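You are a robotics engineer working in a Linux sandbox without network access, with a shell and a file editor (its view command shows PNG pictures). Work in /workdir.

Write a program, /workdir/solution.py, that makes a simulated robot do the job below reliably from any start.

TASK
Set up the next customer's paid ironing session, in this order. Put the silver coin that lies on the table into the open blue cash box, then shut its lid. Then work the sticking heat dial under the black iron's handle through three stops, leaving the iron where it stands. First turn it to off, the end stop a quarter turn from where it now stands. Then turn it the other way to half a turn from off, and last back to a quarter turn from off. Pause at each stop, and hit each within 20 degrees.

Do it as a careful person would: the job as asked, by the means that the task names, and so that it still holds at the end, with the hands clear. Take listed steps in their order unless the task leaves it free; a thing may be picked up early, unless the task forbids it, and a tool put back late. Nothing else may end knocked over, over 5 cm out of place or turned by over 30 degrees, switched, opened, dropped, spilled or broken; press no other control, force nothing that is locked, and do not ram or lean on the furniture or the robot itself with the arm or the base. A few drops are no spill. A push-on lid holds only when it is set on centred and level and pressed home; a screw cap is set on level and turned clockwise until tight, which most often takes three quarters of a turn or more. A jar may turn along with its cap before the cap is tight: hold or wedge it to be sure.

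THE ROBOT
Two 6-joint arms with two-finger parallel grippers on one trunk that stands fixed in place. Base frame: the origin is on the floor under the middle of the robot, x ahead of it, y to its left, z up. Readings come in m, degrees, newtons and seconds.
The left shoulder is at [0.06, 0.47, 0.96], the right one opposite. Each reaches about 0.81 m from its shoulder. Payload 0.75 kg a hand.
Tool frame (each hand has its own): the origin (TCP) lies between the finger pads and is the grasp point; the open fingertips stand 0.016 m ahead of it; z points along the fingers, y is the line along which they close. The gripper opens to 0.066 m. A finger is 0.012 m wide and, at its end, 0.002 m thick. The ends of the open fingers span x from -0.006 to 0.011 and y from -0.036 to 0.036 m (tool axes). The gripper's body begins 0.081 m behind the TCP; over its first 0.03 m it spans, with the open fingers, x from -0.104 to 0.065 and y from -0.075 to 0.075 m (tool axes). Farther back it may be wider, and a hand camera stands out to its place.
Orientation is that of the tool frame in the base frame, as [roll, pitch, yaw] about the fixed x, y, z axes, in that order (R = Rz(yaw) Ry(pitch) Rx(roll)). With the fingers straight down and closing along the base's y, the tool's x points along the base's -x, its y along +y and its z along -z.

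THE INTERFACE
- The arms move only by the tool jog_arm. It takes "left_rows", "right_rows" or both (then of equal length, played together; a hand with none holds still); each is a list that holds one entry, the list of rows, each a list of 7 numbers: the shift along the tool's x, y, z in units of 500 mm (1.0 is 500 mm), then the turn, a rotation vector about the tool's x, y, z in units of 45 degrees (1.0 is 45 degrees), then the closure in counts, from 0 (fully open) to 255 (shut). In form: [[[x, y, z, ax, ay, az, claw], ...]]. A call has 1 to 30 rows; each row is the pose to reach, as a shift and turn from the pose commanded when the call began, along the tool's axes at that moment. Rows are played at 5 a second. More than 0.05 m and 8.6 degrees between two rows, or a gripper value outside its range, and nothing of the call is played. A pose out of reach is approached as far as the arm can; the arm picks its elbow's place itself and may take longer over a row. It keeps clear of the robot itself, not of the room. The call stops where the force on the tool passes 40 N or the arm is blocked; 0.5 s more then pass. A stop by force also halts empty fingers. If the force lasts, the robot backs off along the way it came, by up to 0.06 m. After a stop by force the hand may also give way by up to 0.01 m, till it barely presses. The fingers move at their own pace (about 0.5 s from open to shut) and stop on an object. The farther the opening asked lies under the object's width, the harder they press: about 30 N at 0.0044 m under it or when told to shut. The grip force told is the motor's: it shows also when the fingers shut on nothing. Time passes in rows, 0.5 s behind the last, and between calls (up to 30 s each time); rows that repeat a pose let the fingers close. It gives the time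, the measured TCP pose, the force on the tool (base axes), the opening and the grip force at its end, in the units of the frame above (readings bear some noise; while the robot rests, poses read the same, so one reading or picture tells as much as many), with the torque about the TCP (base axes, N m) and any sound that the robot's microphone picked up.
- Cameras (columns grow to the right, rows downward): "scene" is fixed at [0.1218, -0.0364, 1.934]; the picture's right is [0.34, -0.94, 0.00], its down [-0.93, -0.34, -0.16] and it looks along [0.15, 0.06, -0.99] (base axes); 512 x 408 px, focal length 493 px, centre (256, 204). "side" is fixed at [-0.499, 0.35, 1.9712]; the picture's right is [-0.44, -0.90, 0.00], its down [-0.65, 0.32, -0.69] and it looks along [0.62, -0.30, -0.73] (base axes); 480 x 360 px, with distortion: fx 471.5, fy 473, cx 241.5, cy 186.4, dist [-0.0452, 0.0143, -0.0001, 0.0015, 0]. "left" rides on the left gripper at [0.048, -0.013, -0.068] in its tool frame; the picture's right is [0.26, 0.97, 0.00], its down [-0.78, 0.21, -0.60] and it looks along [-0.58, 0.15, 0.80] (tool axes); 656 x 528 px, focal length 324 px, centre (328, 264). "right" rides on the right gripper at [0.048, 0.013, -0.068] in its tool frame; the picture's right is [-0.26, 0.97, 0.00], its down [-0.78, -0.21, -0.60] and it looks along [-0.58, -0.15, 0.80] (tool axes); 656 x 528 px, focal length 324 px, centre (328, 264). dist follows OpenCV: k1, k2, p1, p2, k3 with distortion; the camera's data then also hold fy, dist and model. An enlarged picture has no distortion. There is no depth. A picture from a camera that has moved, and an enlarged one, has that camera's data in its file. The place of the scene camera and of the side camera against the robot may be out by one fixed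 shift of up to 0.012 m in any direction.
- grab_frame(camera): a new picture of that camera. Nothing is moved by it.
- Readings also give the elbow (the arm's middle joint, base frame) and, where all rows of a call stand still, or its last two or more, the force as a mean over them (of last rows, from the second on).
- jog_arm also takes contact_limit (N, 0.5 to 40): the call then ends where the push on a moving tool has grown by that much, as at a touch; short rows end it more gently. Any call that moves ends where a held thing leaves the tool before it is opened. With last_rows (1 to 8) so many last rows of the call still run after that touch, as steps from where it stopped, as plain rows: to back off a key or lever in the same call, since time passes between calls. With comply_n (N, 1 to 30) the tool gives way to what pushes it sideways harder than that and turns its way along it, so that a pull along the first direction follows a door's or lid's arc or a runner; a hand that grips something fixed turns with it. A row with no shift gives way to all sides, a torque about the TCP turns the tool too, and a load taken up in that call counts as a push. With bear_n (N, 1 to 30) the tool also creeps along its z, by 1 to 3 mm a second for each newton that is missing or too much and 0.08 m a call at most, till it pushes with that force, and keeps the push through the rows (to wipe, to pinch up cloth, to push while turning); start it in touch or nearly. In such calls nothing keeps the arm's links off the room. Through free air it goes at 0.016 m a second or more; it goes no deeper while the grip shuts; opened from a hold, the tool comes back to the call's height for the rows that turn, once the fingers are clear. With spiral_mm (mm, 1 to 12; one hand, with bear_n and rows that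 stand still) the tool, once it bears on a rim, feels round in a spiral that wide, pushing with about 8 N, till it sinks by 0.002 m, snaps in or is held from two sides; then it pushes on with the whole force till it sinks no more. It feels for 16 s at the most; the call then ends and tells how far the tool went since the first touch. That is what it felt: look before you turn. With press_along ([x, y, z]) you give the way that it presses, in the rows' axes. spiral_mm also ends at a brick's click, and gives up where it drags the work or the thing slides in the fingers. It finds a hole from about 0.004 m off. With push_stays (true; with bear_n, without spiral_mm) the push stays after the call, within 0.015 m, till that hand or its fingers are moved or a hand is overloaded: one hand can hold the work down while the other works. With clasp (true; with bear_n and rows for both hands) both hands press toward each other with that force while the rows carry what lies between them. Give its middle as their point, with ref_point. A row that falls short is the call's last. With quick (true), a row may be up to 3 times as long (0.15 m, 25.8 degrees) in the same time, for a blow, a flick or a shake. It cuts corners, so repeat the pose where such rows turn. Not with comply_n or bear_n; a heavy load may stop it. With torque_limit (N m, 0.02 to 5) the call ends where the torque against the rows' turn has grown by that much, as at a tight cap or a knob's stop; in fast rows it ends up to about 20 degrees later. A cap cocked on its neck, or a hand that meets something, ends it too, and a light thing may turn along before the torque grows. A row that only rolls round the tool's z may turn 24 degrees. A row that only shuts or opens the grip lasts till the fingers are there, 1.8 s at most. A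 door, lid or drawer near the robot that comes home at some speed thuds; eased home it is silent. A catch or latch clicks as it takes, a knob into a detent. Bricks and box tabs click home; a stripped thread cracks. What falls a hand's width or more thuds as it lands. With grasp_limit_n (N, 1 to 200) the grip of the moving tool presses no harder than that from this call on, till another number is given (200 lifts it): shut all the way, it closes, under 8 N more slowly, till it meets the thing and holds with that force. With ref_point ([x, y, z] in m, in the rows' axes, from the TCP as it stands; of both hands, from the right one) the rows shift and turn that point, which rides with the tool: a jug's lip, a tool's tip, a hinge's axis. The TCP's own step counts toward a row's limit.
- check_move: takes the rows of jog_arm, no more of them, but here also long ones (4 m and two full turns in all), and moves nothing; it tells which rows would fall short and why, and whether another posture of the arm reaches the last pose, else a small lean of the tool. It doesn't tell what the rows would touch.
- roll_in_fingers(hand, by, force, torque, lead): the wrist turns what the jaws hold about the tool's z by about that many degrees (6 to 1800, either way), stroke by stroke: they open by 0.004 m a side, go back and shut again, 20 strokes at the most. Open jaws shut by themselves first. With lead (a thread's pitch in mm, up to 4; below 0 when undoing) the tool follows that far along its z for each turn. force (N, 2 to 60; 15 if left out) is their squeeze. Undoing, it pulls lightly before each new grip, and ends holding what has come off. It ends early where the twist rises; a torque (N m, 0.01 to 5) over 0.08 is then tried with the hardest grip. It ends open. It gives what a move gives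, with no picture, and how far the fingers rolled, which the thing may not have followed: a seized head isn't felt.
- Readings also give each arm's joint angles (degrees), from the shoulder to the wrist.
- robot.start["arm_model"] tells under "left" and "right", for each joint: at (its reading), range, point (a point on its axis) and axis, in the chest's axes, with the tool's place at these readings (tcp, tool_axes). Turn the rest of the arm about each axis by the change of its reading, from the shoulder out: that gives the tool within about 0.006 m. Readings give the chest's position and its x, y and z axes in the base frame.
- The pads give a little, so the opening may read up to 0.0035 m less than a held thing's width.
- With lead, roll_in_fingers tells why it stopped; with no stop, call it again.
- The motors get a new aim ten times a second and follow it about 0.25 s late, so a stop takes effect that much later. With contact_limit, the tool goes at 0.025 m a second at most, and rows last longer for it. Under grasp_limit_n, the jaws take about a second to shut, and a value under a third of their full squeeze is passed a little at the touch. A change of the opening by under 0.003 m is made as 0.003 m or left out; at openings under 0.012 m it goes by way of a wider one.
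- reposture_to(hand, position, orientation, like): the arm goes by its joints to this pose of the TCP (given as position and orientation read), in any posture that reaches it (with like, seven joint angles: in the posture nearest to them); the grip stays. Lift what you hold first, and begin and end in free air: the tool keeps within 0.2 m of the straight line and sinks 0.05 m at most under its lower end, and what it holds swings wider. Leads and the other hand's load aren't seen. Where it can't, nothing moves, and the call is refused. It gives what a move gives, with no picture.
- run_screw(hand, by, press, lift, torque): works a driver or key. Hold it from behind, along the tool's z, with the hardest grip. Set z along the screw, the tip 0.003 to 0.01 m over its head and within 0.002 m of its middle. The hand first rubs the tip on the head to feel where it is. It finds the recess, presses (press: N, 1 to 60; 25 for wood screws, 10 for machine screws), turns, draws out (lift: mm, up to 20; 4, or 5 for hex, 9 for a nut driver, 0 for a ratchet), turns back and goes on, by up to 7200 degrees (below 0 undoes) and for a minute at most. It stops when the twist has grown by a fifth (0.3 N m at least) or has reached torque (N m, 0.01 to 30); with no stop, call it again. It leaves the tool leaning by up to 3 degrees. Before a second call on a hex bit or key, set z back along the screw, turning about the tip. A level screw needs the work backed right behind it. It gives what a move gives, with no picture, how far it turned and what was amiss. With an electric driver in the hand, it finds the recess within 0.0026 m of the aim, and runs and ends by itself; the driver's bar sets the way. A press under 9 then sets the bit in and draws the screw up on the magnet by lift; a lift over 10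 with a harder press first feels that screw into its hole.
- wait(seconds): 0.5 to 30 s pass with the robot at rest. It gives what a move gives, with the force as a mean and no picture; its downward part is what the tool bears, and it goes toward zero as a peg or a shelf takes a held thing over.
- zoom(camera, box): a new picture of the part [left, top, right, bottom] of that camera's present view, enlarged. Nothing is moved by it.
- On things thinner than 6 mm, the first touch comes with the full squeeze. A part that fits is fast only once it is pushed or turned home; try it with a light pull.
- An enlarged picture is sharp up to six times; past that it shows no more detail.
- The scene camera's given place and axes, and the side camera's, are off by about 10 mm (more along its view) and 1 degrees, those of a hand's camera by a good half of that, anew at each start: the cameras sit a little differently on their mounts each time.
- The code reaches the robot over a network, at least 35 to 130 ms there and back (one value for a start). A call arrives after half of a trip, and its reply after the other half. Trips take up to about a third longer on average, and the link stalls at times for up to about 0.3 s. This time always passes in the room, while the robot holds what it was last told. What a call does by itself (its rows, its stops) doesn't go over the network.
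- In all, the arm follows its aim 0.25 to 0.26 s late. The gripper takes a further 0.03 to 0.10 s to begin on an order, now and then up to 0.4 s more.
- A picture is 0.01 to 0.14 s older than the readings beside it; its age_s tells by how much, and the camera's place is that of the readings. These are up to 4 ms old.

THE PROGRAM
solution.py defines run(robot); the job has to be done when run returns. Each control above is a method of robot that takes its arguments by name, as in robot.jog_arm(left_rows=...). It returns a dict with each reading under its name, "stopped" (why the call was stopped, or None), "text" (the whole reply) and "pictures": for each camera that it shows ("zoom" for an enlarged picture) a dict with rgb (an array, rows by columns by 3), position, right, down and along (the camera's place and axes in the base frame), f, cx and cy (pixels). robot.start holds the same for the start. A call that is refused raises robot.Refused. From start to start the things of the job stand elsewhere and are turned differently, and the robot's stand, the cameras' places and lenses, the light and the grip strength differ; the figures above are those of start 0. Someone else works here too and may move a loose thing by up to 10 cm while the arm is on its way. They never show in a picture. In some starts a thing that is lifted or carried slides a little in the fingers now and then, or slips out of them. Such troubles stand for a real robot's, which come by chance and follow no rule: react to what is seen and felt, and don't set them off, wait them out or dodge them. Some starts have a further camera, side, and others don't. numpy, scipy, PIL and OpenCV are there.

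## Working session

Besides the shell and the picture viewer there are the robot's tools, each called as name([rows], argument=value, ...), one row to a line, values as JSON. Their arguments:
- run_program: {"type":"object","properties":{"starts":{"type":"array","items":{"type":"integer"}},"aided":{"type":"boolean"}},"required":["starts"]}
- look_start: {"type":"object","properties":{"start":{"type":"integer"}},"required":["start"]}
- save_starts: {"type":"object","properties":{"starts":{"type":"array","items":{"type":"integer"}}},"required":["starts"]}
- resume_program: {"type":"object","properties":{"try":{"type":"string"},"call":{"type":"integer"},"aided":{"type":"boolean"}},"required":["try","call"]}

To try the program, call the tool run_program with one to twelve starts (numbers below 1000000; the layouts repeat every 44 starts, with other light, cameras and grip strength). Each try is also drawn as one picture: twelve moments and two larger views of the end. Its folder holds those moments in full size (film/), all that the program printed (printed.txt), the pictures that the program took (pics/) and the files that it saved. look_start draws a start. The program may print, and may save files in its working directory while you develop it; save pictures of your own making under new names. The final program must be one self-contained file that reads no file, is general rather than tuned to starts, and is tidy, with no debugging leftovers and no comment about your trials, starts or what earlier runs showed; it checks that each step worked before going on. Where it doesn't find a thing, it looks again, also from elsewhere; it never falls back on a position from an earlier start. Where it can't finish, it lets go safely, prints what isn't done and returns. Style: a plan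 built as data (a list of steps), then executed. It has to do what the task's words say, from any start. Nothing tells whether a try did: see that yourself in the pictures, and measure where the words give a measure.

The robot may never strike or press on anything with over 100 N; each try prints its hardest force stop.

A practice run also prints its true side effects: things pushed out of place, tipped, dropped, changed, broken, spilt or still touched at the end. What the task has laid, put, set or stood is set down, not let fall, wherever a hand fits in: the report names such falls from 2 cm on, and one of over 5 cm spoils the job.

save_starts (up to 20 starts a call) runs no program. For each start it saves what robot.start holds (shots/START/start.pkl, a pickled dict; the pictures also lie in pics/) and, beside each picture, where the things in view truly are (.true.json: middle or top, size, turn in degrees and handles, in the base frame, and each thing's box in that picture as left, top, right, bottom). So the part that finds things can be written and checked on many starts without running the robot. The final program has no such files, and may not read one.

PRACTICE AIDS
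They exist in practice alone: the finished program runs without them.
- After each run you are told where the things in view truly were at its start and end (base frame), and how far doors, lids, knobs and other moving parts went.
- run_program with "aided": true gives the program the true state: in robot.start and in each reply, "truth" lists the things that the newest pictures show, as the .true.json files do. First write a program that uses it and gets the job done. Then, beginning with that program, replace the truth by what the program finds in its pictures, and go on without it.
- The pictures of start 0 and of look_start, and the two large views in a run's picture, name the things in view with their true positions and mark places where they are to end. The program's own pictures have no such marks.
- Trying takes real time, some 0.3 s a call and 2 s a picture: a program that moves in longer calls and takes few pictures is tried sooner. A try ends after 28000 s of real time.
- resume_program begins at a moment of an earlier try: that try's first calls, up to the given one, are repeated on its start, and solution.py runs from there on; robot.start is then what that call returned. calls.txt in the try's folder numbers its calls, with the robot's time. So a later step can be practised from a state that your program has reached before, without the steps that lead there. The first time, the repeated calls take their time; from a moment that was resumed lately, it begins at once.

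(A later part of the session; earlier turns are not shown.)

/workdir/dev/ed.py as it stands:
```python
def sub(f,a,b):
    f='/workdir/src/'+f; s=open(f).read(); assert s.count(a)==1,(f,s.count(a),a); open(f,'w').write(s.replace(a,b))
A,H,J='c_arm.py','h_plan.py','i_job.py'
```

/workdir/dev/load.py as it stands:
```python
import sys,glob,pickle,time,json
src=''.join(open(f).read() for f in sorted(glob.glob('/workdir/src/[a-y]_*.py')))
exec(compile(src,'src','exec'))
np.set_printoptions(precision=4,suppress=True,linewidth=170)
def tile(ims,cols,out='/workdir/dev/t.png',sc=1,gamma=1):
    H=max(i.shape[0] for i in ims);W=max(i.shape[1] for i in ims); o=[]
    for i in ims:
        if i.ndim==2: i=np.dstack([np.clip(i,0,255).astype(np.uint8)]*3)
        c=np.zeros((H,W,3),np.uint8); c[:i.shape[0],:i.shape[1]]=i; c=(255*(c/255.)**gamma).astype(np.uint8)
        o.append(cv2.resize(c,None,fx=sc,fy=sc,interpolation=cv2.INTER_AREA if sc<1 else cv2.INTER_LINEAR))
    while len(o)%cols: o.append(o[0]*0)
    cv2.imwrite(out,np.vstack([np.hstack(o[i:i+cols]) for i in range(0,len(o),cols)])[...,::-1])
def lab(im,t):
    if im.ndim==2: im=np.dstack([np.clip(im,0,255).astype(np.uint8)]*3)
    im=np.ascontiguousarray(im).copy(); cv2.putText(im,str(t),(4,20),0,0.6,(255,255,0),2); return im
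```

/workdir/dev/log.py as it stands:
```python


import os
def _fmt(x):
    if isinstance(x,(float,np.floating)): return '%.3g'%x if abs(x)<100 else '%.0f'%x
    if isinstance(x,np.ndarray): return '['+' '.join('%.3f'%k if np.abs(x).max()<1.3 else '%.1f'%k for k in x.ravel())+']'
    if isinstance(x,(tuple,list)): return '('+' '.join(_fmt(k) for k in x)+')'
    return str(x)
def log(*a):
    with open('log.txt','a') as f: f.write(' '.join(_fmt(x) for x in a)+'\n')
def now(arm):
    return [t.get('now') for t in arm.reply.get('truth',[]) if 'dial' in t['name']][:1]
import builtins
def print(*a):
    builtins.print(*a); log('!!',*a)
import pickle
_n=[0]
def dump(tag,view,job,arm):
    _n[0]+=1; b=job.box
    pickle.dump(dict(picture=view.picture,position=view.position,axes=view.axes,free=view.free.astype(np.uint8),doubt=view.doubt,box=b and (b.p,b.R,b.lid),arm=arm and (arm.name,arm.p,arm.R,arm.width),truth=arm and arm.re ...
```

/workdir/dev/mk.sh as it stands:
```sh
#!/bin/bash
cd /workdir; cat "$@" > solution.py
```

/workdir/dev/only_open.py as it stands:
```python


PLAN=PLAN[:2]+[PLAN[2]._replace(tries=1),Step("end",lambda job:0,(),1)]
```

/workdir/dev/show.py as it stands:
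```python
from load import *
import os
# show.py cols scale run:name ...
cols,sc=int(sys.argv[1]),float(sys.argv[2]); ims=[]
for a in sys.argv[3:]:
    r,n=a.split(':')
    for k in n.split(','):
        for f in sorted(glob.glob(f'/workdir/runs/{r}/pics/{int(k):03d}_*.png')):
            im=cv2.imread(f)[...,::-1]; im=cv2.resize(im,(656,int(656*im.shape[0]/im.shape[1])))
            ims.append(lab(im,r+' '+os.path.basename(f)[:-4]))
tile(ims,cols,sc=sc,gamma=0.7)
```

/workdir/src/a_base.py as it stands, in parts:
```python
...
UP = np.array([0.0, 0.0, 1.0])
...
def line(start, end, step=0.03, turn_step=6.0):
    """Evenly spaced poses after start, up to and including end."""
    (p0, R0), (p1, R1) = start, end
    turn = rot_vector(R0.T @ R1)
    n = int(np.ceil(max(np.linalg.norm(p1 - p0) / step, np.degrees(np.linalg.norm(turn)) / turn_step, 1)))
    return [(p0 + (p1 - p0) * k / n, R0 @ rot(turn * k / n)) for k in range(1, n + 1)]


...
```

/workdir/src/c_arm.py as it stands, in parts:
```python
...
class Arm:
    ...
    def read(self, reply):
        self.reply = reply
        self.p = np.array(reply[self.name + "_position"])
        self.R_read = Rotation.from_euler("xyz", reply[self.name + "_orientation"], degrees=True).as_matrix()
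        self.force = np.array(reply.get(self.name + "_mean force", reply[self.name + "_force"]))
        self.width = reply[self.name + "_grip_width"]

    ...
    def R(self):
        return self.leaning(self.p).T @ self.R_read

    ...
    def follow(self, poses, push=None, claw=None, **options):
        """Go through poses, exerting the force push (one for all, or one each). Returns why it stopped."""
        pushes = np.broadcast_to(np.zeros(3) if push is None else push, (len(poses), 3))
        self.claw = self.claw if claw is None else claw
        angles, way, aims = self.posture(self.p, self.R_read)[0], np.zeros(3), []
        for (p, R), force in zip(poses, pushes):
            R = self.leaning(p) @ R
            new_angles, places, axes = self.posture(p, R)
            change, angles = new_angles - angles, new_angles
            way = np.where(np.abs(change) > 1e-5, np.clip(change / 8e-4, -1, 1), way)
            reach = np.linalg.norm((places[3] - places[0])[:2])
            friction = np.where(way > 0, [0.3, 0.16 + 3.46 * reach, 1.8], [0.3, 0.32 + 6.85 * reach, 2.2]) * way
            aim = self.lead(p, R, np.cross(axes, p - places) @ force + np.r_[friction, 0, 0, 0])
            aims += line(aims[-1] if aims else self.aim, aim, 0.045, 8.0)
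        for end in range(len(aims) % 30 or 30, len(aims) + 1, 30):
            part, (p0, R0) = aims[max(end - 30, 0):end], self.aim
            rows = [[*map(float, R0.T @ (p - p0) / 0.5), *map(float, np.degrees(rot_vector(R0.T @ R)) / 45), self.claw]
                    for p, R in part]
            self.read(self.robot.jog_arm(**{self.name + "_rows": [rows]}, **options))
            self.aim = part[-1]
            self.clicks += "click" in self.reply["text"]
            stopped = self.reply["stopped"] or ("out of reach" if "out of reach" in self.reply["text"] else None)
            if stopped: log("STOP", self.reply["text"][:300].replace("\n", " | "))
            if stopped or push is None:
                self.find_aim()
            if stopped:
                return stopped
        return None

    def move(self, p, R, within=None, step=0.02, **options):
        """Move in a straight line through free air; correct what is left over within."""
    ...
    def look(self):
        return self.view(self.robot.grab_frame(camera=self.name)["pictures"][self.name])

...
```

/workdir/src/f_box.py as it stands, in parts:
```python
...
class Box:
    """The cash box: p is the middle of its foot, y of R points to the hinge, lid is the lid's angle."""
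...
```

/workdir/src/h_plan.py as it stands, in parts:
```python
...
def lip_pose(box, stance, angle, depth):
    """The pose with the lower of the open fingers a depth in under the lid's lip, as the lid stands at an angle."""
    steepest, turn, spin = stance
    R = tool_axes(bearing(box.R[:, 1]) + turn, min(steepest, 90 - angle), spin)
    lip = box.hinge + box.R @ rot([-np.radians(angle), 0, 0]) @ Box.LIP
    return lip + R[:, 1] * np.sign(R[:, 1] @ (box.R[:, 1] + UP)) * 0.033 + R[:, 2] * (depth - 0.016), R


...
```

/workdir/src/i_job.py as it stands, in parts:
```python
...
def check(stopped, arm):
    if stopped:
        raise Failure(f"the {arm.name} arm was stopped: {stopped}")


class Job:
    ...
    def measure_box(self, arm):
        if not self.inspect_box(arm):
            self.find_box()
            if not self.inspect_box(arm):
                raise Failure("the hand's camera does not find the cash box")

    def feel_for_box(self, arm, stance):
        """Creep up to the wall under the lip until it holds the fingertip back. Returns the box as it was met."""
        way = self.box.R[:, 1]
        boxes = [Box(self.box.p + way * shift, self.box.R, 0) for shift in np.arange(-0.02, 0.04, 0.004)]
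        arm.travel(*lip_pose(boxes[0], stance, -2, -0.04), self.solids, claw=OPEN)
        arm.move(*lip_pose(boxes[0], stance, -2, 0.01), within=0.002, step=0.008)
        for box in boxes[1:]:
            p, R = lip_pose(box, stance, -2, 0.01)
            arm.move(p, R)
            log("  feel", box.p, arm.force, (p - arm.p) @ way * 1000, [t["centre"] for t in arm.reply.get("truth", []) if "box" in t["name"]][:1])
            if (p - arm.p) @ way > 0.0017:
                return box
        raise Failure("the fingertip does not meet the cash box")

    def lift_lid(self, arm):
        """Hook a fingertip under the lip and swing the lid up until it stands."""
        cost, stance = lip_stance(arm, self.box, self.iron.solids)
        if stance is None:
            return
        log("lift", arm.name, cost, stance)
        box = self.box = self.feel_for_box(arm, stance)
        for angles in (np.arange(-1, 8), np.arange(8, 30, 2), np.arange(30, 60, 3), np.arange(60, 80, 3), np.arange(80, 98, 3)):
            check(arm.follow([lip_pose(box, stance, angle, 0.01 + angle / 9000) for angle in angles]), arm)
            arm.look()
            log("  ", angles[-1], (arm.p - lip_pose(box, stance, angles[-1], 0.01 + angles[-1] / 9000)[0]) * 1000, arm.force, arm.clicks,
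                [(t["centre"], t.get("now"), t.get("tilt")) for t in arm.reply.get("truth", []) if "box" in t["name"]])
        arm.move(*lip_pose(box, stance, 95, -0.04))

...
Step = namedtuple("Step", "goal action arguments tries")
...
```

View /workdir/dev/t.png

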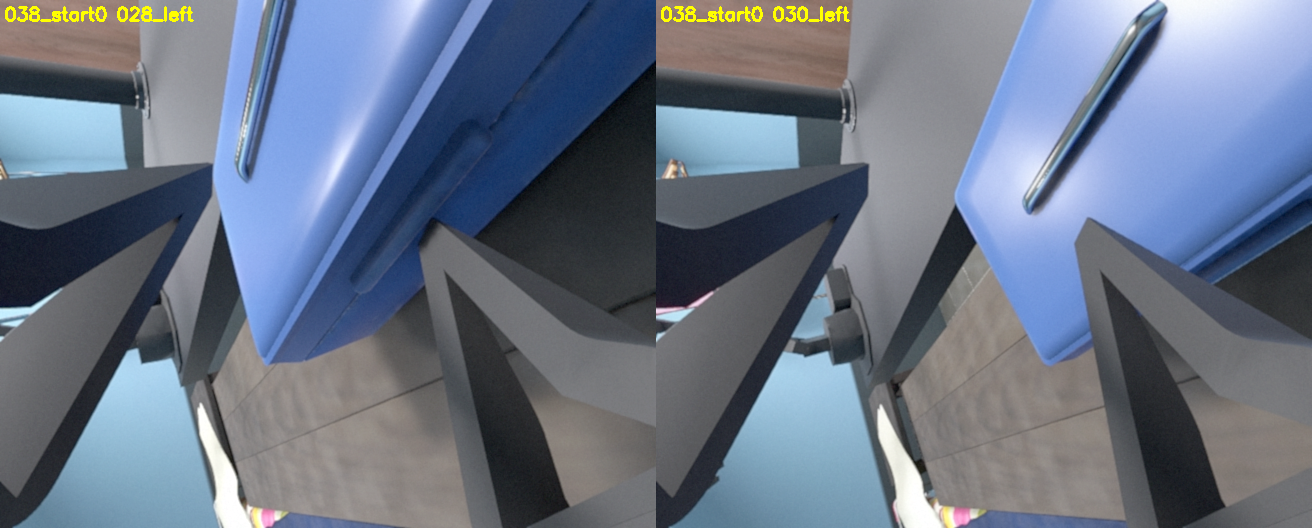

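```bash
cd /workdir/dev; cat > /tmp/e.py <<'EOF'
from ed import *
sub(J,'''            if (p - arm.p) @ way > 0.0017:
                return box
''','''            if (p - arm.p) @ way > 0.0017:
                return Box(box.p + (arm.p - p) * [1, 1, 0], box.R, 0)
''')
sub(J,'''        for angles in (np.arange(-1, 8), np.arange(8, 30, 2), np.arange(30, 60, 3), np.arange(60, 80, 3), np.arange(80, 98, 3)):
            check(arm.follow([lip_pose(box, stance, angle, 0.01 + angle / 9000) for angle in angles]), arm)
            arm.look()
            log("  ", angles[-1], (arm.p - lip_pose(box, stance, angles[-1], 0.01 + angles[-1] / 9000)[0]) * 1000, arm.force, arm.clicks,
''','''        arm.move(*lip_pose(box, stance, -2, 0.007))
        for angles in (np.arange(-1, 3), np.arange(3, 6), np.arange(6, 9), np.arange(9, 30, 2), np.arange(30, 60, 3), np.arange(60, 80, 3), np.arange(80, 98, 3)):
            poses = [lip_pose(box, stance, angle, np.interp(angle, (6, 16), (0.007, 0.018))) for angle in angles]
            check(arm.follow(poses), arm)
            arm.look()
            log("  ", angles[-1], (arm.p - poses[-1][0]) * 1000, arm.force, arm.clicks,
''')
EOF
python3 -c "import sys; sys.path.insert(0,'.'); exec(open('/tmp/e.py').read())"; cd ..; dev/mk.sh src/[a-i]_*.py dev/log.py dev/only_open.py
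```

```text
(no output)
```

run_program(starts=[0], aided=true)

```text
start 0: the program ran to its end; ended at 54 s after 41 calls; force stops 0; side effects: none; picture: runs/039_start0/film.png
truly, at the start (base frame, m): coin middle [0.274, 0.12, 0.781], turned -59.0 degrees; cash box middle [0.28, 0.324, 0.806], turned 95.0 degrees; cash box lid middle [0.282, 0.324, 0.856], turned to -0.0 degrees (shut 0.0, open 105.0); iron's heat dial middle [0.584, -0.261, 0.832], turned to 90.0 degrees (shut 0.0, open 270.0)
truly, at the end (base frame, m): coin middle [0.274, 0.12, 0.781], turned -59.0 degrees; cash box middle [0.271, 0.32, 0.806], turned 91.0 degrees; cash box lid middle [0.273, 0.32, 0.856], turned to -0.0 degrees (shut 0.0, open 105.0); iron's heat dial middle [0.584, -0.261, 0.832], turned to 90.0 degrees (shut 0.0, open 270.0)
truly, parts that move: cash box lid turns from 0 (shut) to 105 (open) degrees: -0 at the start, -0 to 0.1 on the way, -0 at the end; iron's heat dial turns from 0 (shut) to 270 (open) degrees: 90 at the start, 90 to 90 on the way, 90 at the end
Trying to have the cash box open: the lid does not come up.
Not done: have the cash box open; end.
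```

```bash
cd /workdir; d=$(ls -d runs/* | tail -1); tail -n +14 $d/log.txt; ls $d/pics | grep png | tr '\n' ' '
```

```text
  feel [0.285 0.328 0.780] [16.5 -2.6 -6.6] 0.817 ((0.28 0.324 0.806))
  feel [0.281 0.327 0.780] [17.4 -2.8 -6.2] -0.382 ((0.28 0.324 0.807))
  feel [0.277 0.327 0.780] [21.9 -3.9 -6.2] 2.73 ((0.279 0.324 0.807))
   2 [0.5 0.1 -5.0] [7.8 -3.1 -12.9] 0 (((0.278 0.324 0.808) None 2) ((0.279 0.324 0.858) 0.1 None))
   5 [-1.7 0.4 -6.4] [16.5 -4.2 -12.6] 0 (((0.277 0.324 0.811) None 5) ((0.274 0.324 0.861) 0.1 None))
   8 [-2.9 1.0 -6.5] [15.9 -2.8 -11.5] 0 (((0.275 0.324 0.814) None 8) ((0.27 0.324 0.864) 0 None))
   29 [-2.3 1.0 -2.1] [14.0 -2.7 -4.7] 0 (((0.271 0.32 0.806) None 0) ((0.273 0.32 0.856) -0 None))
   57 [-1.5 -0.7 3.0] [12.2 -4.5 1.4] 0 (((0.271 0.32 0.806) None 0) ((0.273 0.32 0.856) -0 None))
   78 [0.034 1.229 -0.476] [8.7 -5.9 4.0] 0 (((0.271 0.32 0.806) None 0) ((0.273 0.32 0.856) -0 None))
   95 [-0.873 0.024 0.278] [3.7 -9.1 5.0] 0 (((0.271 0.32 0.806) None 0) ((0.273 0.32 0.856) -0 None))
inspect left (92.2 0) (36 36 36)
  box [0.292 0.316 0.780] [3.8 3.6 0.0] 0
inspect left (-88.1 0) (35 35 34)
  box [0.287 0.316 0.780] [4.3 2.3 0.0] 0
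inspect left (-88.1 0) (34 34 34)
  box [0.288 0.317 0.780] [4.1 2.1 0.0] 0
!! Trying to have the cash box open: the lid does not come up.
!! Not done: have the cash box open; end.
000_left.png 000_right.png 000_scene.png 000_side.png 004_zoom.png 005_zoom.png 008_left.png 027_left.png 030_left.png 032_left.png 034_left.png 037_left.png 039_left.png 041_left.png 045_left.png 047_left.png 050_left.png 
```

```bash
cd /workdir/dev; python3 show.py 3 0.8 039_start0:27,30,32
```

```text
(no output)
```

View /workdir/dev/t.png

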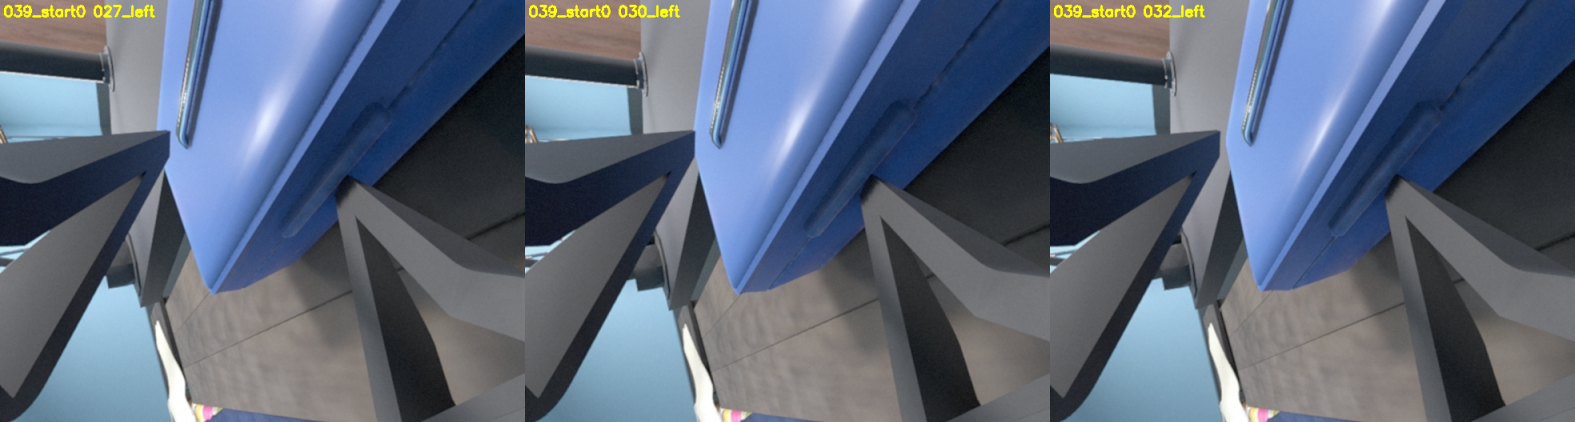

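```bash
cd /workdir/dev; cp ../src/i_job.py /tmp/i_job_slowlift.py; cp ../src/c_arm.py /tmp/c_arm_preflick.py; cat > /tmp/e.py <<'EOF'
from ed import *
sub(A,'''aims += line(aims[-1] if aims else self.aim, aim, 0.045, 8.0)''','''aims += line(aims[-1] if aims else self.aim, aim, 0.135 if options.get("quick") else 0.045, 8.0)''')
sub(J,'''        arm.move(*lip_pose(box, stance, -2, 0.007))
        for angles in (np.arange(-1, 3), np.arange(3, 6), np.arange(6, 9), np.arange(9, 30, 2), np.arange(30, 60, 3), np.arange(60, 80, 3), np.arange(80, 98, 3)):
            poses = [lip_pose(box, stance, angle, np.interp(angle, (6, 16), (0.007, 0.018))) for angle in angles]
            check(arm.follow(poses), arm)
''','''        p, R = lip_pose(box, stance, 0, 0.003)
        arm.move(p, R)
        arm.move(p - UP * 0.028, R, within=0.001)
        for angles in ([16, 16, 16], np.arange(17, 30, 2), np.arange(30, 60, 3), np.arange(60, 80, 3), np.arange(80, 98, 3)):
            poses = [lip_pose(box, stance, angle, np.interp(angle, (16, 24), (0.011, 0.018))) for angle in angles]
            check(arm.follow(poses, quick=len(angles) == 3), arm)
''')
EOF
python3 -c "import sys; sys.path.insert(0,'.'); exec(open('/tmp/e.py').read())"; cd ..; dev/mk.sh src/[a-i]_*.py dev/log.py dev/only_open.py
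```

```text
(no output)
```

run_program(starts=[0,88,132], aided=true)

```text
start 0: the program ran to its end; ended at 56 s after 42 calls; force stops 0; side effects: none; picture: runs/040_start0/film.png
truly, at the start (base frame, m): coin middle [0.274, 0.12, 0.781], turned -59.0 degrees; cash box middle [0.28, 0.324, 0.806], turned 95.0 degrees; cash box lid middle [0.282, 0.324, 0.856], turned to -0.0 degrees (shut 0.0, open 105.0); iron's heat dial middle [0.584, -0.261, 0.832], turned to 90.0 degrees (shut 0.0, open 270.0)
truly, at the end (base frame, m): coin middle [0.274, 0.12, 0.781], turned -59.0 degrees; cash box middle [0.277, 0.323, 0.806], turned 94.0 degrees; cash box lid middle [0.279, 0.323, 0.856], turned to -0.0 degrees (shut 0.0, open 105.0); iron's heat dial middle [0.584, -0.261, 0.832], turned to 90.0 degrees (shut 0.0, open 270.0)
truly, parts that move: cash box lid turns from 0 (shut) to 105 (open) degrees: -0 at the start, -0 to -0 on the way, -0 at the end; iron's heat dial turns from 0 (shut) to 270 (open) degrees: 90 at the start, 90 to 90 on the way, 90 at the end
Trying to have the cash box open: the lid does not come up.
Not done: have the cash box open; end.

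start 88: the program ran to its end; ended at 53 s after 39 calls; force stops 0; side effects: none; picture: runs/040_start88/film.png
truly, at the start (base frame, m): coin middle [0.274, 0.12, 0.781], turned -59.0 degrees; cash box middle [0.28, 0.324, 0.806], turned 95.0 degrees; cash box lid middle [0.282, 0.324, 0.856], turned to -0.0 degrees (shut 0.0, open 105.0); iron's heat dial middle [0.584, -0.261, 0.832], turned to 90.0 degrees (shut 0.0, open 270.0)
truly, at the end (base frame, m): coin middle [0.274, 0.12, 0.781], turned -59.0 degrees; cash box middle [0.273, 0.322, 0.806], turned 94.0 degrees; cash box lid middle [0.275, 0.322, 0.856], turned to -0.0 degrees (shut 0.0, open 105.0); iron's heat dial middle [0.584, -0.261, 0.832], turned to 90.0 degrees (shut 0.0, open 270.0)
truly, parts that move: cash box lid turns from 0 (shut) to 105 (open) degrees: -0 at the start, -0 to -0 on the way, -0 at the end; iron's heat dial turns from 0 (shut) to 270 (open) degrees: 90 at the start, 90 to 90 on the way, 90 at the end
Trying to have the cash box open: the lid does not come up.
Not done: have the cash box open; end.

start 132: the program ran to its end; ended at 56 s after 42 calls; force stops 0; side effects: none; picture: runs/040_start132/film.png
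truly, at the start (base frame, m): coin middle [0.274, 0.12, 0.781], turned -59.0 degrees; cash box middle [0.28, 0.324, 0.806], turned 95.0 degrees; cash box lid middle [0.282, 0.324, 0.856], turned to -0.0 degrees (shut 0.0, open 105.0); iron's heat dial middle [0.584, -0.261, 0.832], turned to 90.0 degrees (shut 0.0, open 270.0)
truly, at the end (base frame, m): coin middle [0.274, 0.12, 0.781], turned -59.0 degrees; cash box middle [0.277, 0.324, 0.806], turned 95.0 degrees; cash box lid middle [0.279, 0.324, 0.856], turned to -0.0 degrees (shut 0.0, open 105.0); iron's heat dial middle [0.584, -0.261, 0.832], turned to 90.0 degrees (shut 0.0, open 270.0)
truly, parts that move: cash box lid turns from 0 (shut) to 105 (open) degrees: -0 at the start, -0 to -0 on the way, -0 at the end; iron's heat dial turns from 0 (shut) to 270 (open) degrees: 90 at the start, 90 to 90 on the way, 90 at the end
Trying to have the cash box open: the lid does not come up.
Not done: have the cash box open; end.
```

```bash
cd /workdir; for d in runs/040*; do echo $d; grep -v feel $d/log.txt | tail -n +3 | cut -c1-150; grep feel $d/log.txt | tail -2; done
```

```text
runs/040_start0
inspect left (95.4 0) (36 36 36)
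  box [0.300 0.328 0.780] [2.6 2.7 0.0] 0
lift left 57.8 (55 10 -90)
   16 [-0.046 -0.498 0.606] [15.0 -3.1 -6.7] 0 (((0.277 0.323 0.806) None 0) ((0.279 0.323 0.856) -0 None))
   29 [-0.0 1.4 -1.0] [13.2 -2.8 -4.6] 0 (((0.277 0.323 0.806) None 0) ((0.279 0.323 0.856) -0 None))
   57 [-2.0 -0.6 1.4] [13.9 -4.0 1.6] 0 (((0.277 0.323 0.806) None 0) ((0.279 0.323 0.856) -0 None))
   78 [0.2 1.7 0.3] [9.0 -6.4 4.0] 0 (((0.277 0.323 0.806) None 0) ((0.279 0.323 0.856) -0 None))
   95 [0.206 -1.184 -1.022] [4.4 -10.0 4.5] 0 (((0.277 0.323 0.806) None 0) ((0.279 0.323 0.856) -0 None))
inspect left (93.6 0) (35 35 35)
  box [0.294 0.341 0.780] [1.197 0.337 0.000] 0
inspect left (-84.5 0) (33 33 33)
  box [0.292 0.325 0.780] [3.9 2.0 0.0] 0
inspect left (-84.4 0) (35 35 35)
  box [0.294 0.323 0.780] [3.9 2.1 0.0] 0
!! Trying to have the cash box open: the lid does not come up.
!! Not done: have the cash box open; end.
  feel [0.280 0.326 0.780] [18.7 -3.0 -6.3] 0.755 ((0.28 0.324 0.807))
  feel [0.276 0.326 0.780] [22.2 -2.7 -6.9] 3.18 ((0.278 0.324 0.807))
runs/040_start132
inspect left (95.4 0) (35 33 33)
  box [0.298 0.337 0.780] [2.5 1.9 0.0] 0
lift left 57.8 (55 10 -90)
   16 [-0.1 1.5 0.2] [14.5 -2.2 -5.9] 0 (((0.277 0.324 0.806) None 0) ((0.279 0.324 0.856) -0 None))
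   29 [0.7 -0.6 -1.5] [14.2 -2.7 -5.8] 0 (((0.277 0.324 0.806) None 0) ((0.279 0.324 0.856) -0 None))
   57 [-2.0 1.5 0.1] [12.4 -3.6 1.3] 0 (((0.277 0.324 0.806) None 0) ((0.279 0.324 0.856) -0 None))
   78 [-0.477 -0.577 0.724] [9.7 -5.6 4.9] 0 (((0.277 0.324 0.806) None 0) ((0.279 0.324 0.856) -0 None))
   95 [0.914 0.149 -0.322] [3.6 -8.1 5.7] 0 (((0.277 0.324 0.806) None 0) ((0.279 0.324 0.856) -0 None))
inspect left (96.2 0) (35 35 35)
  box [0.296 0.335 0.780] [2.7 1.3 0.0] 0
inspect left (-84.1 0) (37 36 35)
  box [0.291 0.332 0.780] [3.5 0.8 0.0] 0
inspect left (-83.2 0) (35 35 35)
  box [0.293 0.323 0.780] [4.6 1.9 0.0] 0
!! Trying to have the cash box open: the lid does not come up.
!! Not done: have the cash box open; end.
  feel [0.279 0.335 0.780] [19.3 -3.1 -6.3] 0.627 ((0.28 0.324 0.807))
  feel [0.275 0.335 0.780] [5.1 1.2 2.8] 3.1 ((0.278 0.324 0.807))
runs/040_start88
inspect left (96.1 0) (32 32 32)
  box [0.300 0.328 0.780] [3.0 3.5 0.0] 0
lift left 57.8 (55 10 -90)
   16 [-1.1 -3.0 -1.9] [14.7 -2.7 -6.2] 0 (((0.273 0.322 0.806) None 0) ((0.275 0.322 0.856) -0 None))
   29 [0.5 1.6 0.3] [14.9 -3.0 -4.1] 0 (((0.273 0.322 0.806) None 0) ((0.275 0.322 0.856) -0 None))
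   57 [-1.8 -0.6 2.0] [12.1 -4.8 1.8] 0 (((0.273 0.322 0.806) None 0) ((0.275 0.322 0.856) -0 None))
   78 [0.078 -0.447 0.324] [8.1 -6.4 4.8] 0 (((0.273 0.322 0.806) None 0) ((0.275 0.322 0.856) -0 None))
   95 [0.803 0.429 -0.222] [3.6 -9.1 4.8] 0 (((0.273 0.322 0.806) None 0) ((0.275 0.322 0.856) -0 None))
inspect left (94.2 0) (35 35 35)
  box [0.294 0.328 0.780] [2.5 2.3 0.0] 0
inspect left (-85.9 0) (35 35 35)
  box [0.286 0.329 0.780] [3.3 0.9 0.0] 0
inspect left (-86.1 0) (35 35 35)
  box [0.286 0.329 0.780] [3.2 0.7 0.0] 0
!! Trying to have the cash box open: the lid does not come up.
!! Not done: have the cash box open; end.
  feel [0.280 0.326 0.780] [20.4 -3.6 -6.7] 0.595 ((0.28 0.324 0.807))
  feel [0.276 0.325 0.780] [21.8 -3.4 -6.9] 2.57 ((0.278 0.324 0.807))
```

```bash
cd /workdir/dev; cat > /tmp/e.py <<'EOF'
from ed import *
sub(J,'''        p, R = lip_pose(box, stance, 0, 0.003)
        arm.move(p, R)
        arm.move(p - UP * 0.028, R, within=0.001)
''','''        p, R = lip_pose(box, stance, -2, 0.006)
        arm.move(p, R)
        arm.move(p - UP * 0.022, R, within=0.001)
        arm.move(p - UP * 0.022 + box.R[:, 1] * 0.002, R, within=0.001)
        arm.look()
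''')
sub(J,'''(16, 24), (0.011, 0.018)''','''(16, 24), (0.016, 0.018)''')
EOF
python3 -c "import sys; sys.path.insert(0,'.'); exec(open('/tmp/e.py').read())"; cd ..; dev/mk.sh src/[a-i]_*.py dev/log.py dev/only_open.py
```

```text
(no output)
```

run_program(starts=[0,88], aided=true)

```text
start 0: the program ran to its end; ended at 54 s after 41 calls; force stops 0; side effects: none; picture: runs/041_start0/film.png
truly, at the start (base frame, m): coin middle [0.274, 0.12, 0.781], turned -59.0 degrees; cash box middle [0.28, 0.324, 0.806], turned 95.0 degrees; cash box lid middle [0.282, 0.324, 0.856], turned to -0.0 degrees (shut 0.0, open 105.0); iron's heat dial middle [0.584, -0.261, 0.832], turned to 90.0 degrees (shut 0.0, open 270.0)
truly, at the end (base frame, m): coin middle [0.274, 0.12, 0.781], turned -59.0 degrees; cash box middle [0.272, 0.323, 0.806], turned 94.0 degrees; cash box lid middle [0.275, 0.324, 0.856], turned to -0.0 degrees (shut 0.0, open 105.0); iron's heat dial middle [0.584, -0.261, 0.832], turned to 90.0 degrees (shut 0.0, open 270.0)
truly, parts that move: cash box lid turns from 0 (shut) to 105 (open) degrees: -0 at the start, -0 to -0 on the way, -0 at the end; iron's heat dial turns from 0 (shut) to 270 (open) degrees: 90 at the start, 90 to 90 on the way, 90 at the end
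Trying to have the cash box open: the lid does not come up.
Not done: have the cash box open; end.

start 88: the program ran to its end; ended at 55 s after 43 calls; force stops 0; side effects: none; picture: runs/041_start88/film.png
truly, at the start (base frame, m): coin middle [0.274, 0.12, 0.781], turned -59.0 degrees; cash box middle [0.28, 0.324, 0.806], turned 95.0 degrees; cash box lid middle [0.282, 0.324, 0.856], turned to -0.0 degrees (shut 0.0, open 105.0); iron's heat dial middle [0.584, -0.261, 0.832], turned to 90.0 degrees (shut 0.0, open 270.0)
truly, at the end (base frame, m): coin middle [0.274, 0.12, 0.781], turned -59.0 degrees; cash box middle [0.274, 0.323, 0.806], turned 94.0 degrees; cash box lid middle [0.276, 0.323, 0.856], turned to -0.0 degrees (shut 0.0, open 105.0); iron's heat dial middle [0.584, -0.261, 0.832], turned to 90.0 degrees (shut 0.0, open 270.0)
truly, parts that move: cash box lid turns from 0 (shut) to 105 (open) degrees: -0 at the start, -0 to -0 on the way, -0 at the end; iron's heat dial turns from 0 (shut) to 270 (open) degrees: 90 at the start, 90 to 90 on the way, 90 at the end
Trying to have the cash box open: the lid does not come up.
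Not done: have the cash box open; end.
```

```bash
cd /workdir; for d in runs/041*; do echo $d; grep -v feel $d/log.txt | tail -n +5 | head -7| cut -c1-150; grep feel $d/log.txt | tail -1; ls $d/pics | grep png | tr '\n' ' '; done
```

```text
runs/041_start0
lift left 57.8 (55 10 -90)
   16 [0.2 1.4 -0.1] [14.4 -2.7 -6.5] 0 (((0.272 0.323 0.806) None 0) ((0.275 0.324 0.856) -0 None))
   29 [-2.9 -1.1 -0.7] [14.6 -2.8 -5.3] 0 (((0.272 0.323 0.806) None 0) ((0.275 0.324 0.856) -0 None))
   57 [-1.3 1.0 1.3] [13.1 -5.2 1.7] 0 (((0.272 0.323 0.806) None 0) ((0.275 0.324 0.856) -0 None))
   78 [-0.566 0.234 -0.576] [9.0 -6.6 3.7] 0 (((0.272 0.323 0.806) None 0) ((0.275 0.324 0.856) -0 None))
   95 [0.627 -0.469 -0.322] [3.6 -9.2 5.2] 0 (((0.272 0.323 0.806) None 0) ((0.275 0.324 0.856) -0 None))
inspect left (96 0) (36 36 35)
  feel [0.277 0.327 0.780] [22.3 -3.3 -6.8] 3.81 ((0.28 0.324 0.807))
000_left.png 000_right.png 000_scene.png 000_side.png 004_zoom.png 005_zoom.png 008_left.png 030_left.png 032_left.png 035_left.png 037_left.png 040_left.png 042_left.png 046_left.png 048_left.png 050_left.png runs/041_start88
lift left 57.8 (55 10 -90)
   16 [0.7 3.1 -1.7] [14.6 -3.1 -6.7] 0 (((0.274 0.323 0.806) None 0) ((0.276 0.323 0.856) -0 None))
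   29 [0.029 -0.791 -1.169] [15.0 -2.9 -4.3] 0 (((0.274 0.323 0.806) None 0) ((0.276 0.323 0.856) -0 None))
   57 [-2.7 0.0 2.8] [12.9 -3.5 1.9] 0 (((0.274 0.323 0.806) None 0) ((0.276 0.323 0.856) -0 None))
   78 [1.238 0.267 1.024] [8.7 -6.9 4.1] 0 (((0.274 0.323 0.806) None 0) ((0.276 0.323 0.856) -0 None))
   95 [-0.849 0.744 -0.322] [4.3 -9.0 4.1] 0 (((0.274 0.323 0.806) None 0) ((0.276 0.323 0.856) -0 None))
inspect left (95.4 0) (34 34 34)
  feel [0.279 0.325 0.780] [19.1 -2.5 -6.0] 1.86 ((0.28 0.324 0.807))
000_left.png 000_right.png 000_scene.png 000_side.png 003_zoom.png 005_zoom.png 008_left.png 032_left.png 035_left.png 037_left.png 039_left.png 042_left.png 044_left.png 048_left.png 050_left.png 052_left.png 
```

```bash
cd /workdir; cp /tmp/i_job_slowlift.py src/i_job.py; cp /tmp/c_arm_preflick.py src/c_arm.py; cat > dev/only_open.py <<'EOF'


def _try(job):
    arm=job.arms[0]; job.measure_box(arm); job.lift_lid(arm)
PLAN=PLAN[:1]+[PLAN[1],Step("lift",_try,(),1),Step("end",lambda job:0,(),1)]
EOF
dev/mk.sh src/[a-i]_*.py dev/log.py dev/only_open.py
```

```text
(no output)
```

run_program(starts=[44,88,132,176,220], aided=true)

```text
start 44: the program ran to its end; ended at 44 s after 34 calls; force stops 0; side effects: none; picture: runs/042_start44/film.png
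truly, at the start (base frame, m): coin middle [0.274, 0.12, 0.781], turned -59.0 degrees; cash box middle [0.28, 0.324, 0.806], turned 95.0 degrees; cash box lid middle [0.282, 0.324, 0.856], turned to -0.0 degrees (shut 0.0, open 105.0); iron's heat dial middle [0.584, -0.261, 0.832], turned to 90.0 degrees (shut 0.0, open 270.0)
truly, at the end (base frame, m): coin middle [0.274, 0.12, 0.781], turned -59.0 degrees; cash box middle [0.271, 0.324, 0.806], turned 96.0 degrees; cash box lid middle [0.273, 0.324, 0.856], turned to -0.0 degrees (shut 0.0, open 105.0); iron's heat dial middle [0.584, -0.261, 0.832], turned to 90.0 degrees (shut 0.0, open 270.0)
truly, parts that move: cash box lid turns from 0 (shut) to 105 (open) degrees: -0 at the start, -0 to 0.1 on the way, -0 at the end; iron's heat dial turns from 0 (shut) to 270 (open) degrees: 90 at the start, 90 to 90 on the way, 90 at the end
Done.

start 88: the program ran to its end; ended at 48 s after 36 calls; force stops 0; side effects: none; picture: runs/042_start88/film.png
truly, at the start (base frame, m): coin middle [0.274, 0.12, 0.781], turned -59.0 degrees; cash box middle [0.28, 0.324, 0.806], turned 95.0 degrees; cash box lid middle [0.282, 0.324, 0.856], turned to -0.0 degrees (shut 0.0, open 105.0); iron's heat dial middle [0.584, -0.261, 0.832], turned to 90.0 degrees (shut 0.0, open 270.0)
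truly, at the end (base frame, m): coin middle [0.274, 0.12, 0.781], turned -59.0 degrees; cash box middle [0.269, 0.322, 0.806], turned 93.0 degrees; cash box lid middle [0.271, 0.322, 0.856], turned to -0.0 degrees (shut 0.0, open 105.0); iron's heat dial middle [0.584, -0.261, 0.832], turned to 90.0 degrees (shut 0.0, open 270.0)
truly, parts that move: cash box lid turns from 0 (shut) to 105 (open) degrees: -0 at the start, -0 to 0.1 on the way, -0 at the end; iron's heat dial turns from 0 (shut) to 270 (open) degrees: 90 at the start, 90 to 90 on the way, 90 at the end
Done.

start 132: the program ran to its end; ended at 37 s after 26 calls; force stops 0; side effects: none; picture: runs/042_start132/film.png
truly, at the start (base frame, m): coin middle [0.274, 0.12, 0.781], turned -59.0 degrees; cash box middle [0.28, 0.324, 0.806], turned 95.0 degrees; cash box lid middle [0.282, 0.324, 0.856], turned to -0.0 degrees (shut 0.0, open 105.0); iron's heat dial middle [0.584, -0.261, 0.832], turned to 90.0 degrees (shut 0.0, open 270.0)
truly, at the end (base frame, m): coin middle [0.274, 0.12, 0.781], turned -59.0 degrees; cash box middle [0.28, 0.324, 0.806], turned 95.0 degrees; cash box lid middle [0.282, 0.324, 0.856], turned to -0.0 degrees (shut 0.0, open 105.0); iron's heat dial middle [0.584, -0.261, 0.832], turned to 90.0 degrees (shut 0.0, open 270.0)
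truly, parts that move: cash box lid turns from 0 (shut) to 105 (open) degrees: -0 at the start, -0 to -0 on the way, -0 at the end; iron's heat dial turns from 0 (shut) to 270 (open) degrees: 90 at the start, 90 to 90 on the way, 90 at the end
Done.

start 176: the program ran to its end; ended at 38 s after 26 calls; force stops 0; side effects: none; picture: runs/042_start176/film.png
truly, at the start (base frame, m): coin middle [0.274, 0.12, 0.781], turned -59.0 degrees; cash box middle [0.28, 0.324, 0.806], turned 95.0 degrees; cash box lid middle [0.282, 0.324, 0.856], turned to -0.0 degrees (shut 0.0, open 105.0); iron's heat dial middle [0.584, -0.261, 0.832], turned to 90.0 degrees (shut 0.0, open 270.0)
truly, at the end (base frame, m): coin middle [0.274, 0.12, 0.781], turned -59.0 degrees; cash box middle [0.28, 0.324, 0.806], turned 95.0 degrees; cash box lid middle [0.282, 0.324, 0.856], turned to -0.0 degrees (shut 0.0, open 105.0); iron's heat dial middle [0.584, -0.261, 0.832], turned to 90.0 degrees (shut 0.0, open 270.0)
truly, parts that move: cash box lid turns from 0 (shut) to 105 (open) degrees: -0 at the start, -0 to -0 on the way, -0 at the end; iron's heat dial turns from 0 (shut) to 270 (open) degrees: 90 at the start, 90 to 90 on the way, 90 at the end
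Done.

start 220: the program ran to its end; ended at 47 s after 36 calls; force stops 0; side effects: none; picture: runs/042_start220/film.png
truly, at the start (base frame, m): coin middle [0.274, 0.12, 0.781], turned -59.0 degrees; cash box middle [0.28, 0.324, 0.806], turned 95.0 degrees; cash box lid middle [0.282, 0.324, 0.856], turned to -0.0 degrees (shut 0.0, open 105.0); iron's heat dial middle [0.584, -0.261, 0.832], turned to 90.0 degrees (shut 0.0, open 270.0)
truly, at the end (base frame, m): coin middle [0.274, 0.12, 0.781], turned -59.0 degrees; cash box middle [0.272, 0.323, 0.806], turned 94.0 degrees; cash box lid middle [0.274, 0.323, 0.856], turned to -0.0 degrees (shut 0.0, open 105.0); iron's heat dial middle [0.584, -0.261, 0.832], turned to 90.0 degrees (shut 0.0, open 270.0)
truly, parts that move: cash box lid turns from 0 (shut) to 105 (open) degrees: -0 at the start, -0 to 0.1 on the way, -0 at the end; iron's heat dial turns from 0 (shut) to 270 (open) degrees: 90 at the start, 90 to 90 on the way, 90 at the end
Done.
```

```bash
cd /workdir; for d in runs/042*; do echo $d; grep -v feel $d/log.txt | tail -n +5 | head -5| cut -c1-130; grep feel $d/log.txt | tail -1;  done
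```

```text
runs/042_start132
lift left 57.8 (55 10 -90)
   2 [-0.1 -0.2 -2.1] [4.6 -0.6 -8.5] 0 (((0.28 0.324 0.806) None 0) ((0.282 0.324 0.856) -0 None))
   5 [-1.087 0.033 -0.302] [16.1 -2.9 -7.8] 0 (((0.28 0.324 0.806) None 0) ((0.282 0.324 0.856) -0 None))
   8 [-2.4 -0.0 -1.5] [18.5 -2.2 -6.6] 0 (((0.28 0.324 0.806) None 0) ((0.282 0.324 0.856) -0 None))
   29 [1.2 1.1 -1.4] [16.9 -2.9 -4.5] 0 (((0.28 0.324 0.806) None 0) ((0.282 0.324 0.856) -0 None))
  feel [0.318 0.331 0.780] [18.0 -1.5 -7.3] 2.06 ((0.28 0.324 0.806))
runs/042_start176
lift left 32.6 (60 10 -90)
   2 [1.9 0.3 1.6] [5.0 -0.2 -8.1] 0 (((0.28 0.324 0.806) None 0) ((0.282 0.324 0.856) -0 None))
   5 [0.2 0.8 -2.2] [16.4 -3.7 -6.4] 0 (((0.28 0.324 0.806) None 0) ((0.282 0.324 0.856) -0 None))
   8 [-0.695 -0.225 0.436] [15.5 -1.7 -7.1] 0 (((0.28 0.324 0.806) None 0) ((0.282 0.324 0.856) -0 None))
   29 [0.2 0.9 -1.4] [16.6 -3.3 -5.3] 0 (((0.28 0.324 0.806) None 0) ((0.282 0.324 0.856) -0 None))
  feel [0.297 0.327 0.780] [18.1 -2.4 -6.7] 2.18 ((0.28 0.324 0.806))
runs/042_start220
lift left 57.8 (55 10 -90)
   2 [-0.5 0.1 -5.5] [0.0 0.2 -13.7] 0 (((0.277 0.324 0.808) None 2) ((0.277 0.324 0.858) 0.1 None))
   5 [-2.5 0.5 -6.0] [16.1 -3.7 -12.0] 0 (((0.275 0.324 0.811) None 5) ((0.272 0.324 0.861) 0.1 None))
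   8 [-3.1 1.2 -5.4] [16.8 -2.6 -10.3] 0 (((0.273 0.324 0.814) None 9) ((0.267 0.324 0.864) 0.1 None))
   29 [-0.903 -0.881 -0.869] [14.9 -2.7 -4.5] 0 (((0.272 0.323 0.806) None 0) ((0.274 0.323 0.856) -0 None))
  feel [0.275 0.332 0.780] [21.6 -2.7 -6.8] 2.54 ((0.278 0.324 0.807))
runs/042_start44
lift left 57.8 (55 10 -90)
   2 [0.9 -0.8 -3.6] [9.9 -3.0 -13.1] 0 (((0.276 0.324 0.808) None 2) ((0.277 0.324 0.858) 0.1 None))
   5 [-3.5 0.7 -5.6] [17.4 -3.8 -11.4] 0 (((0.273 0.324 0.811) None 5) ((0.271 0.324 0.861) 0.1 None))
   8 [-2.3 1.0 -2.2] [14.8 -2.7 -7.5] 0 (((0.271 0.324 0.806) None 0) ((0.273 0.324 0.856) -0 None))
   29 [-0.663 -0.199 -1.269] [15.2 -2.7 -4.5] 0 (((0.271 0.324 0.806) None 0) ((0.273 0.324 0.856) -0 None))
  feel [0.274 0.339 0.780] [21.3 -2.0 -6.0] 2.63 ((0.277 0.324 0.807))
runs/042_start88
lift left 57.8 (55 10 -90)
   2 [0.1 -0.0 -4.2] [14.3 -3.6 -12.9] 0 (((0.276 0.324 0.809) None 2) ((0.276 0.324 0.859) 0.1 None))
   5 [-2.5 0.0 -6.3] [11.5 -1.9 -11.4] 0 (((0.273 0.324 0.811) None 5) ((0.271 0.324 0.861) 0 None))
   8 [-3.8 0.8 -5.1] [16.7 -2.5 -10.6] 0 (((0.271 0.324 0.814) None 9) ((0.266 0.324 0.864) 0 None))
   29 [-1.167 0.183 -0.869] [14.3 -3.3 -5.0] 0 (((0.269 0.322 0.806) None 0) ((0.271 0.322 0.856) -0 None))
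  feel [0.276 0.325 0.780] [19.3 -0.4 -6.8] 2.54 ((0.277 0.324 0.807))
```

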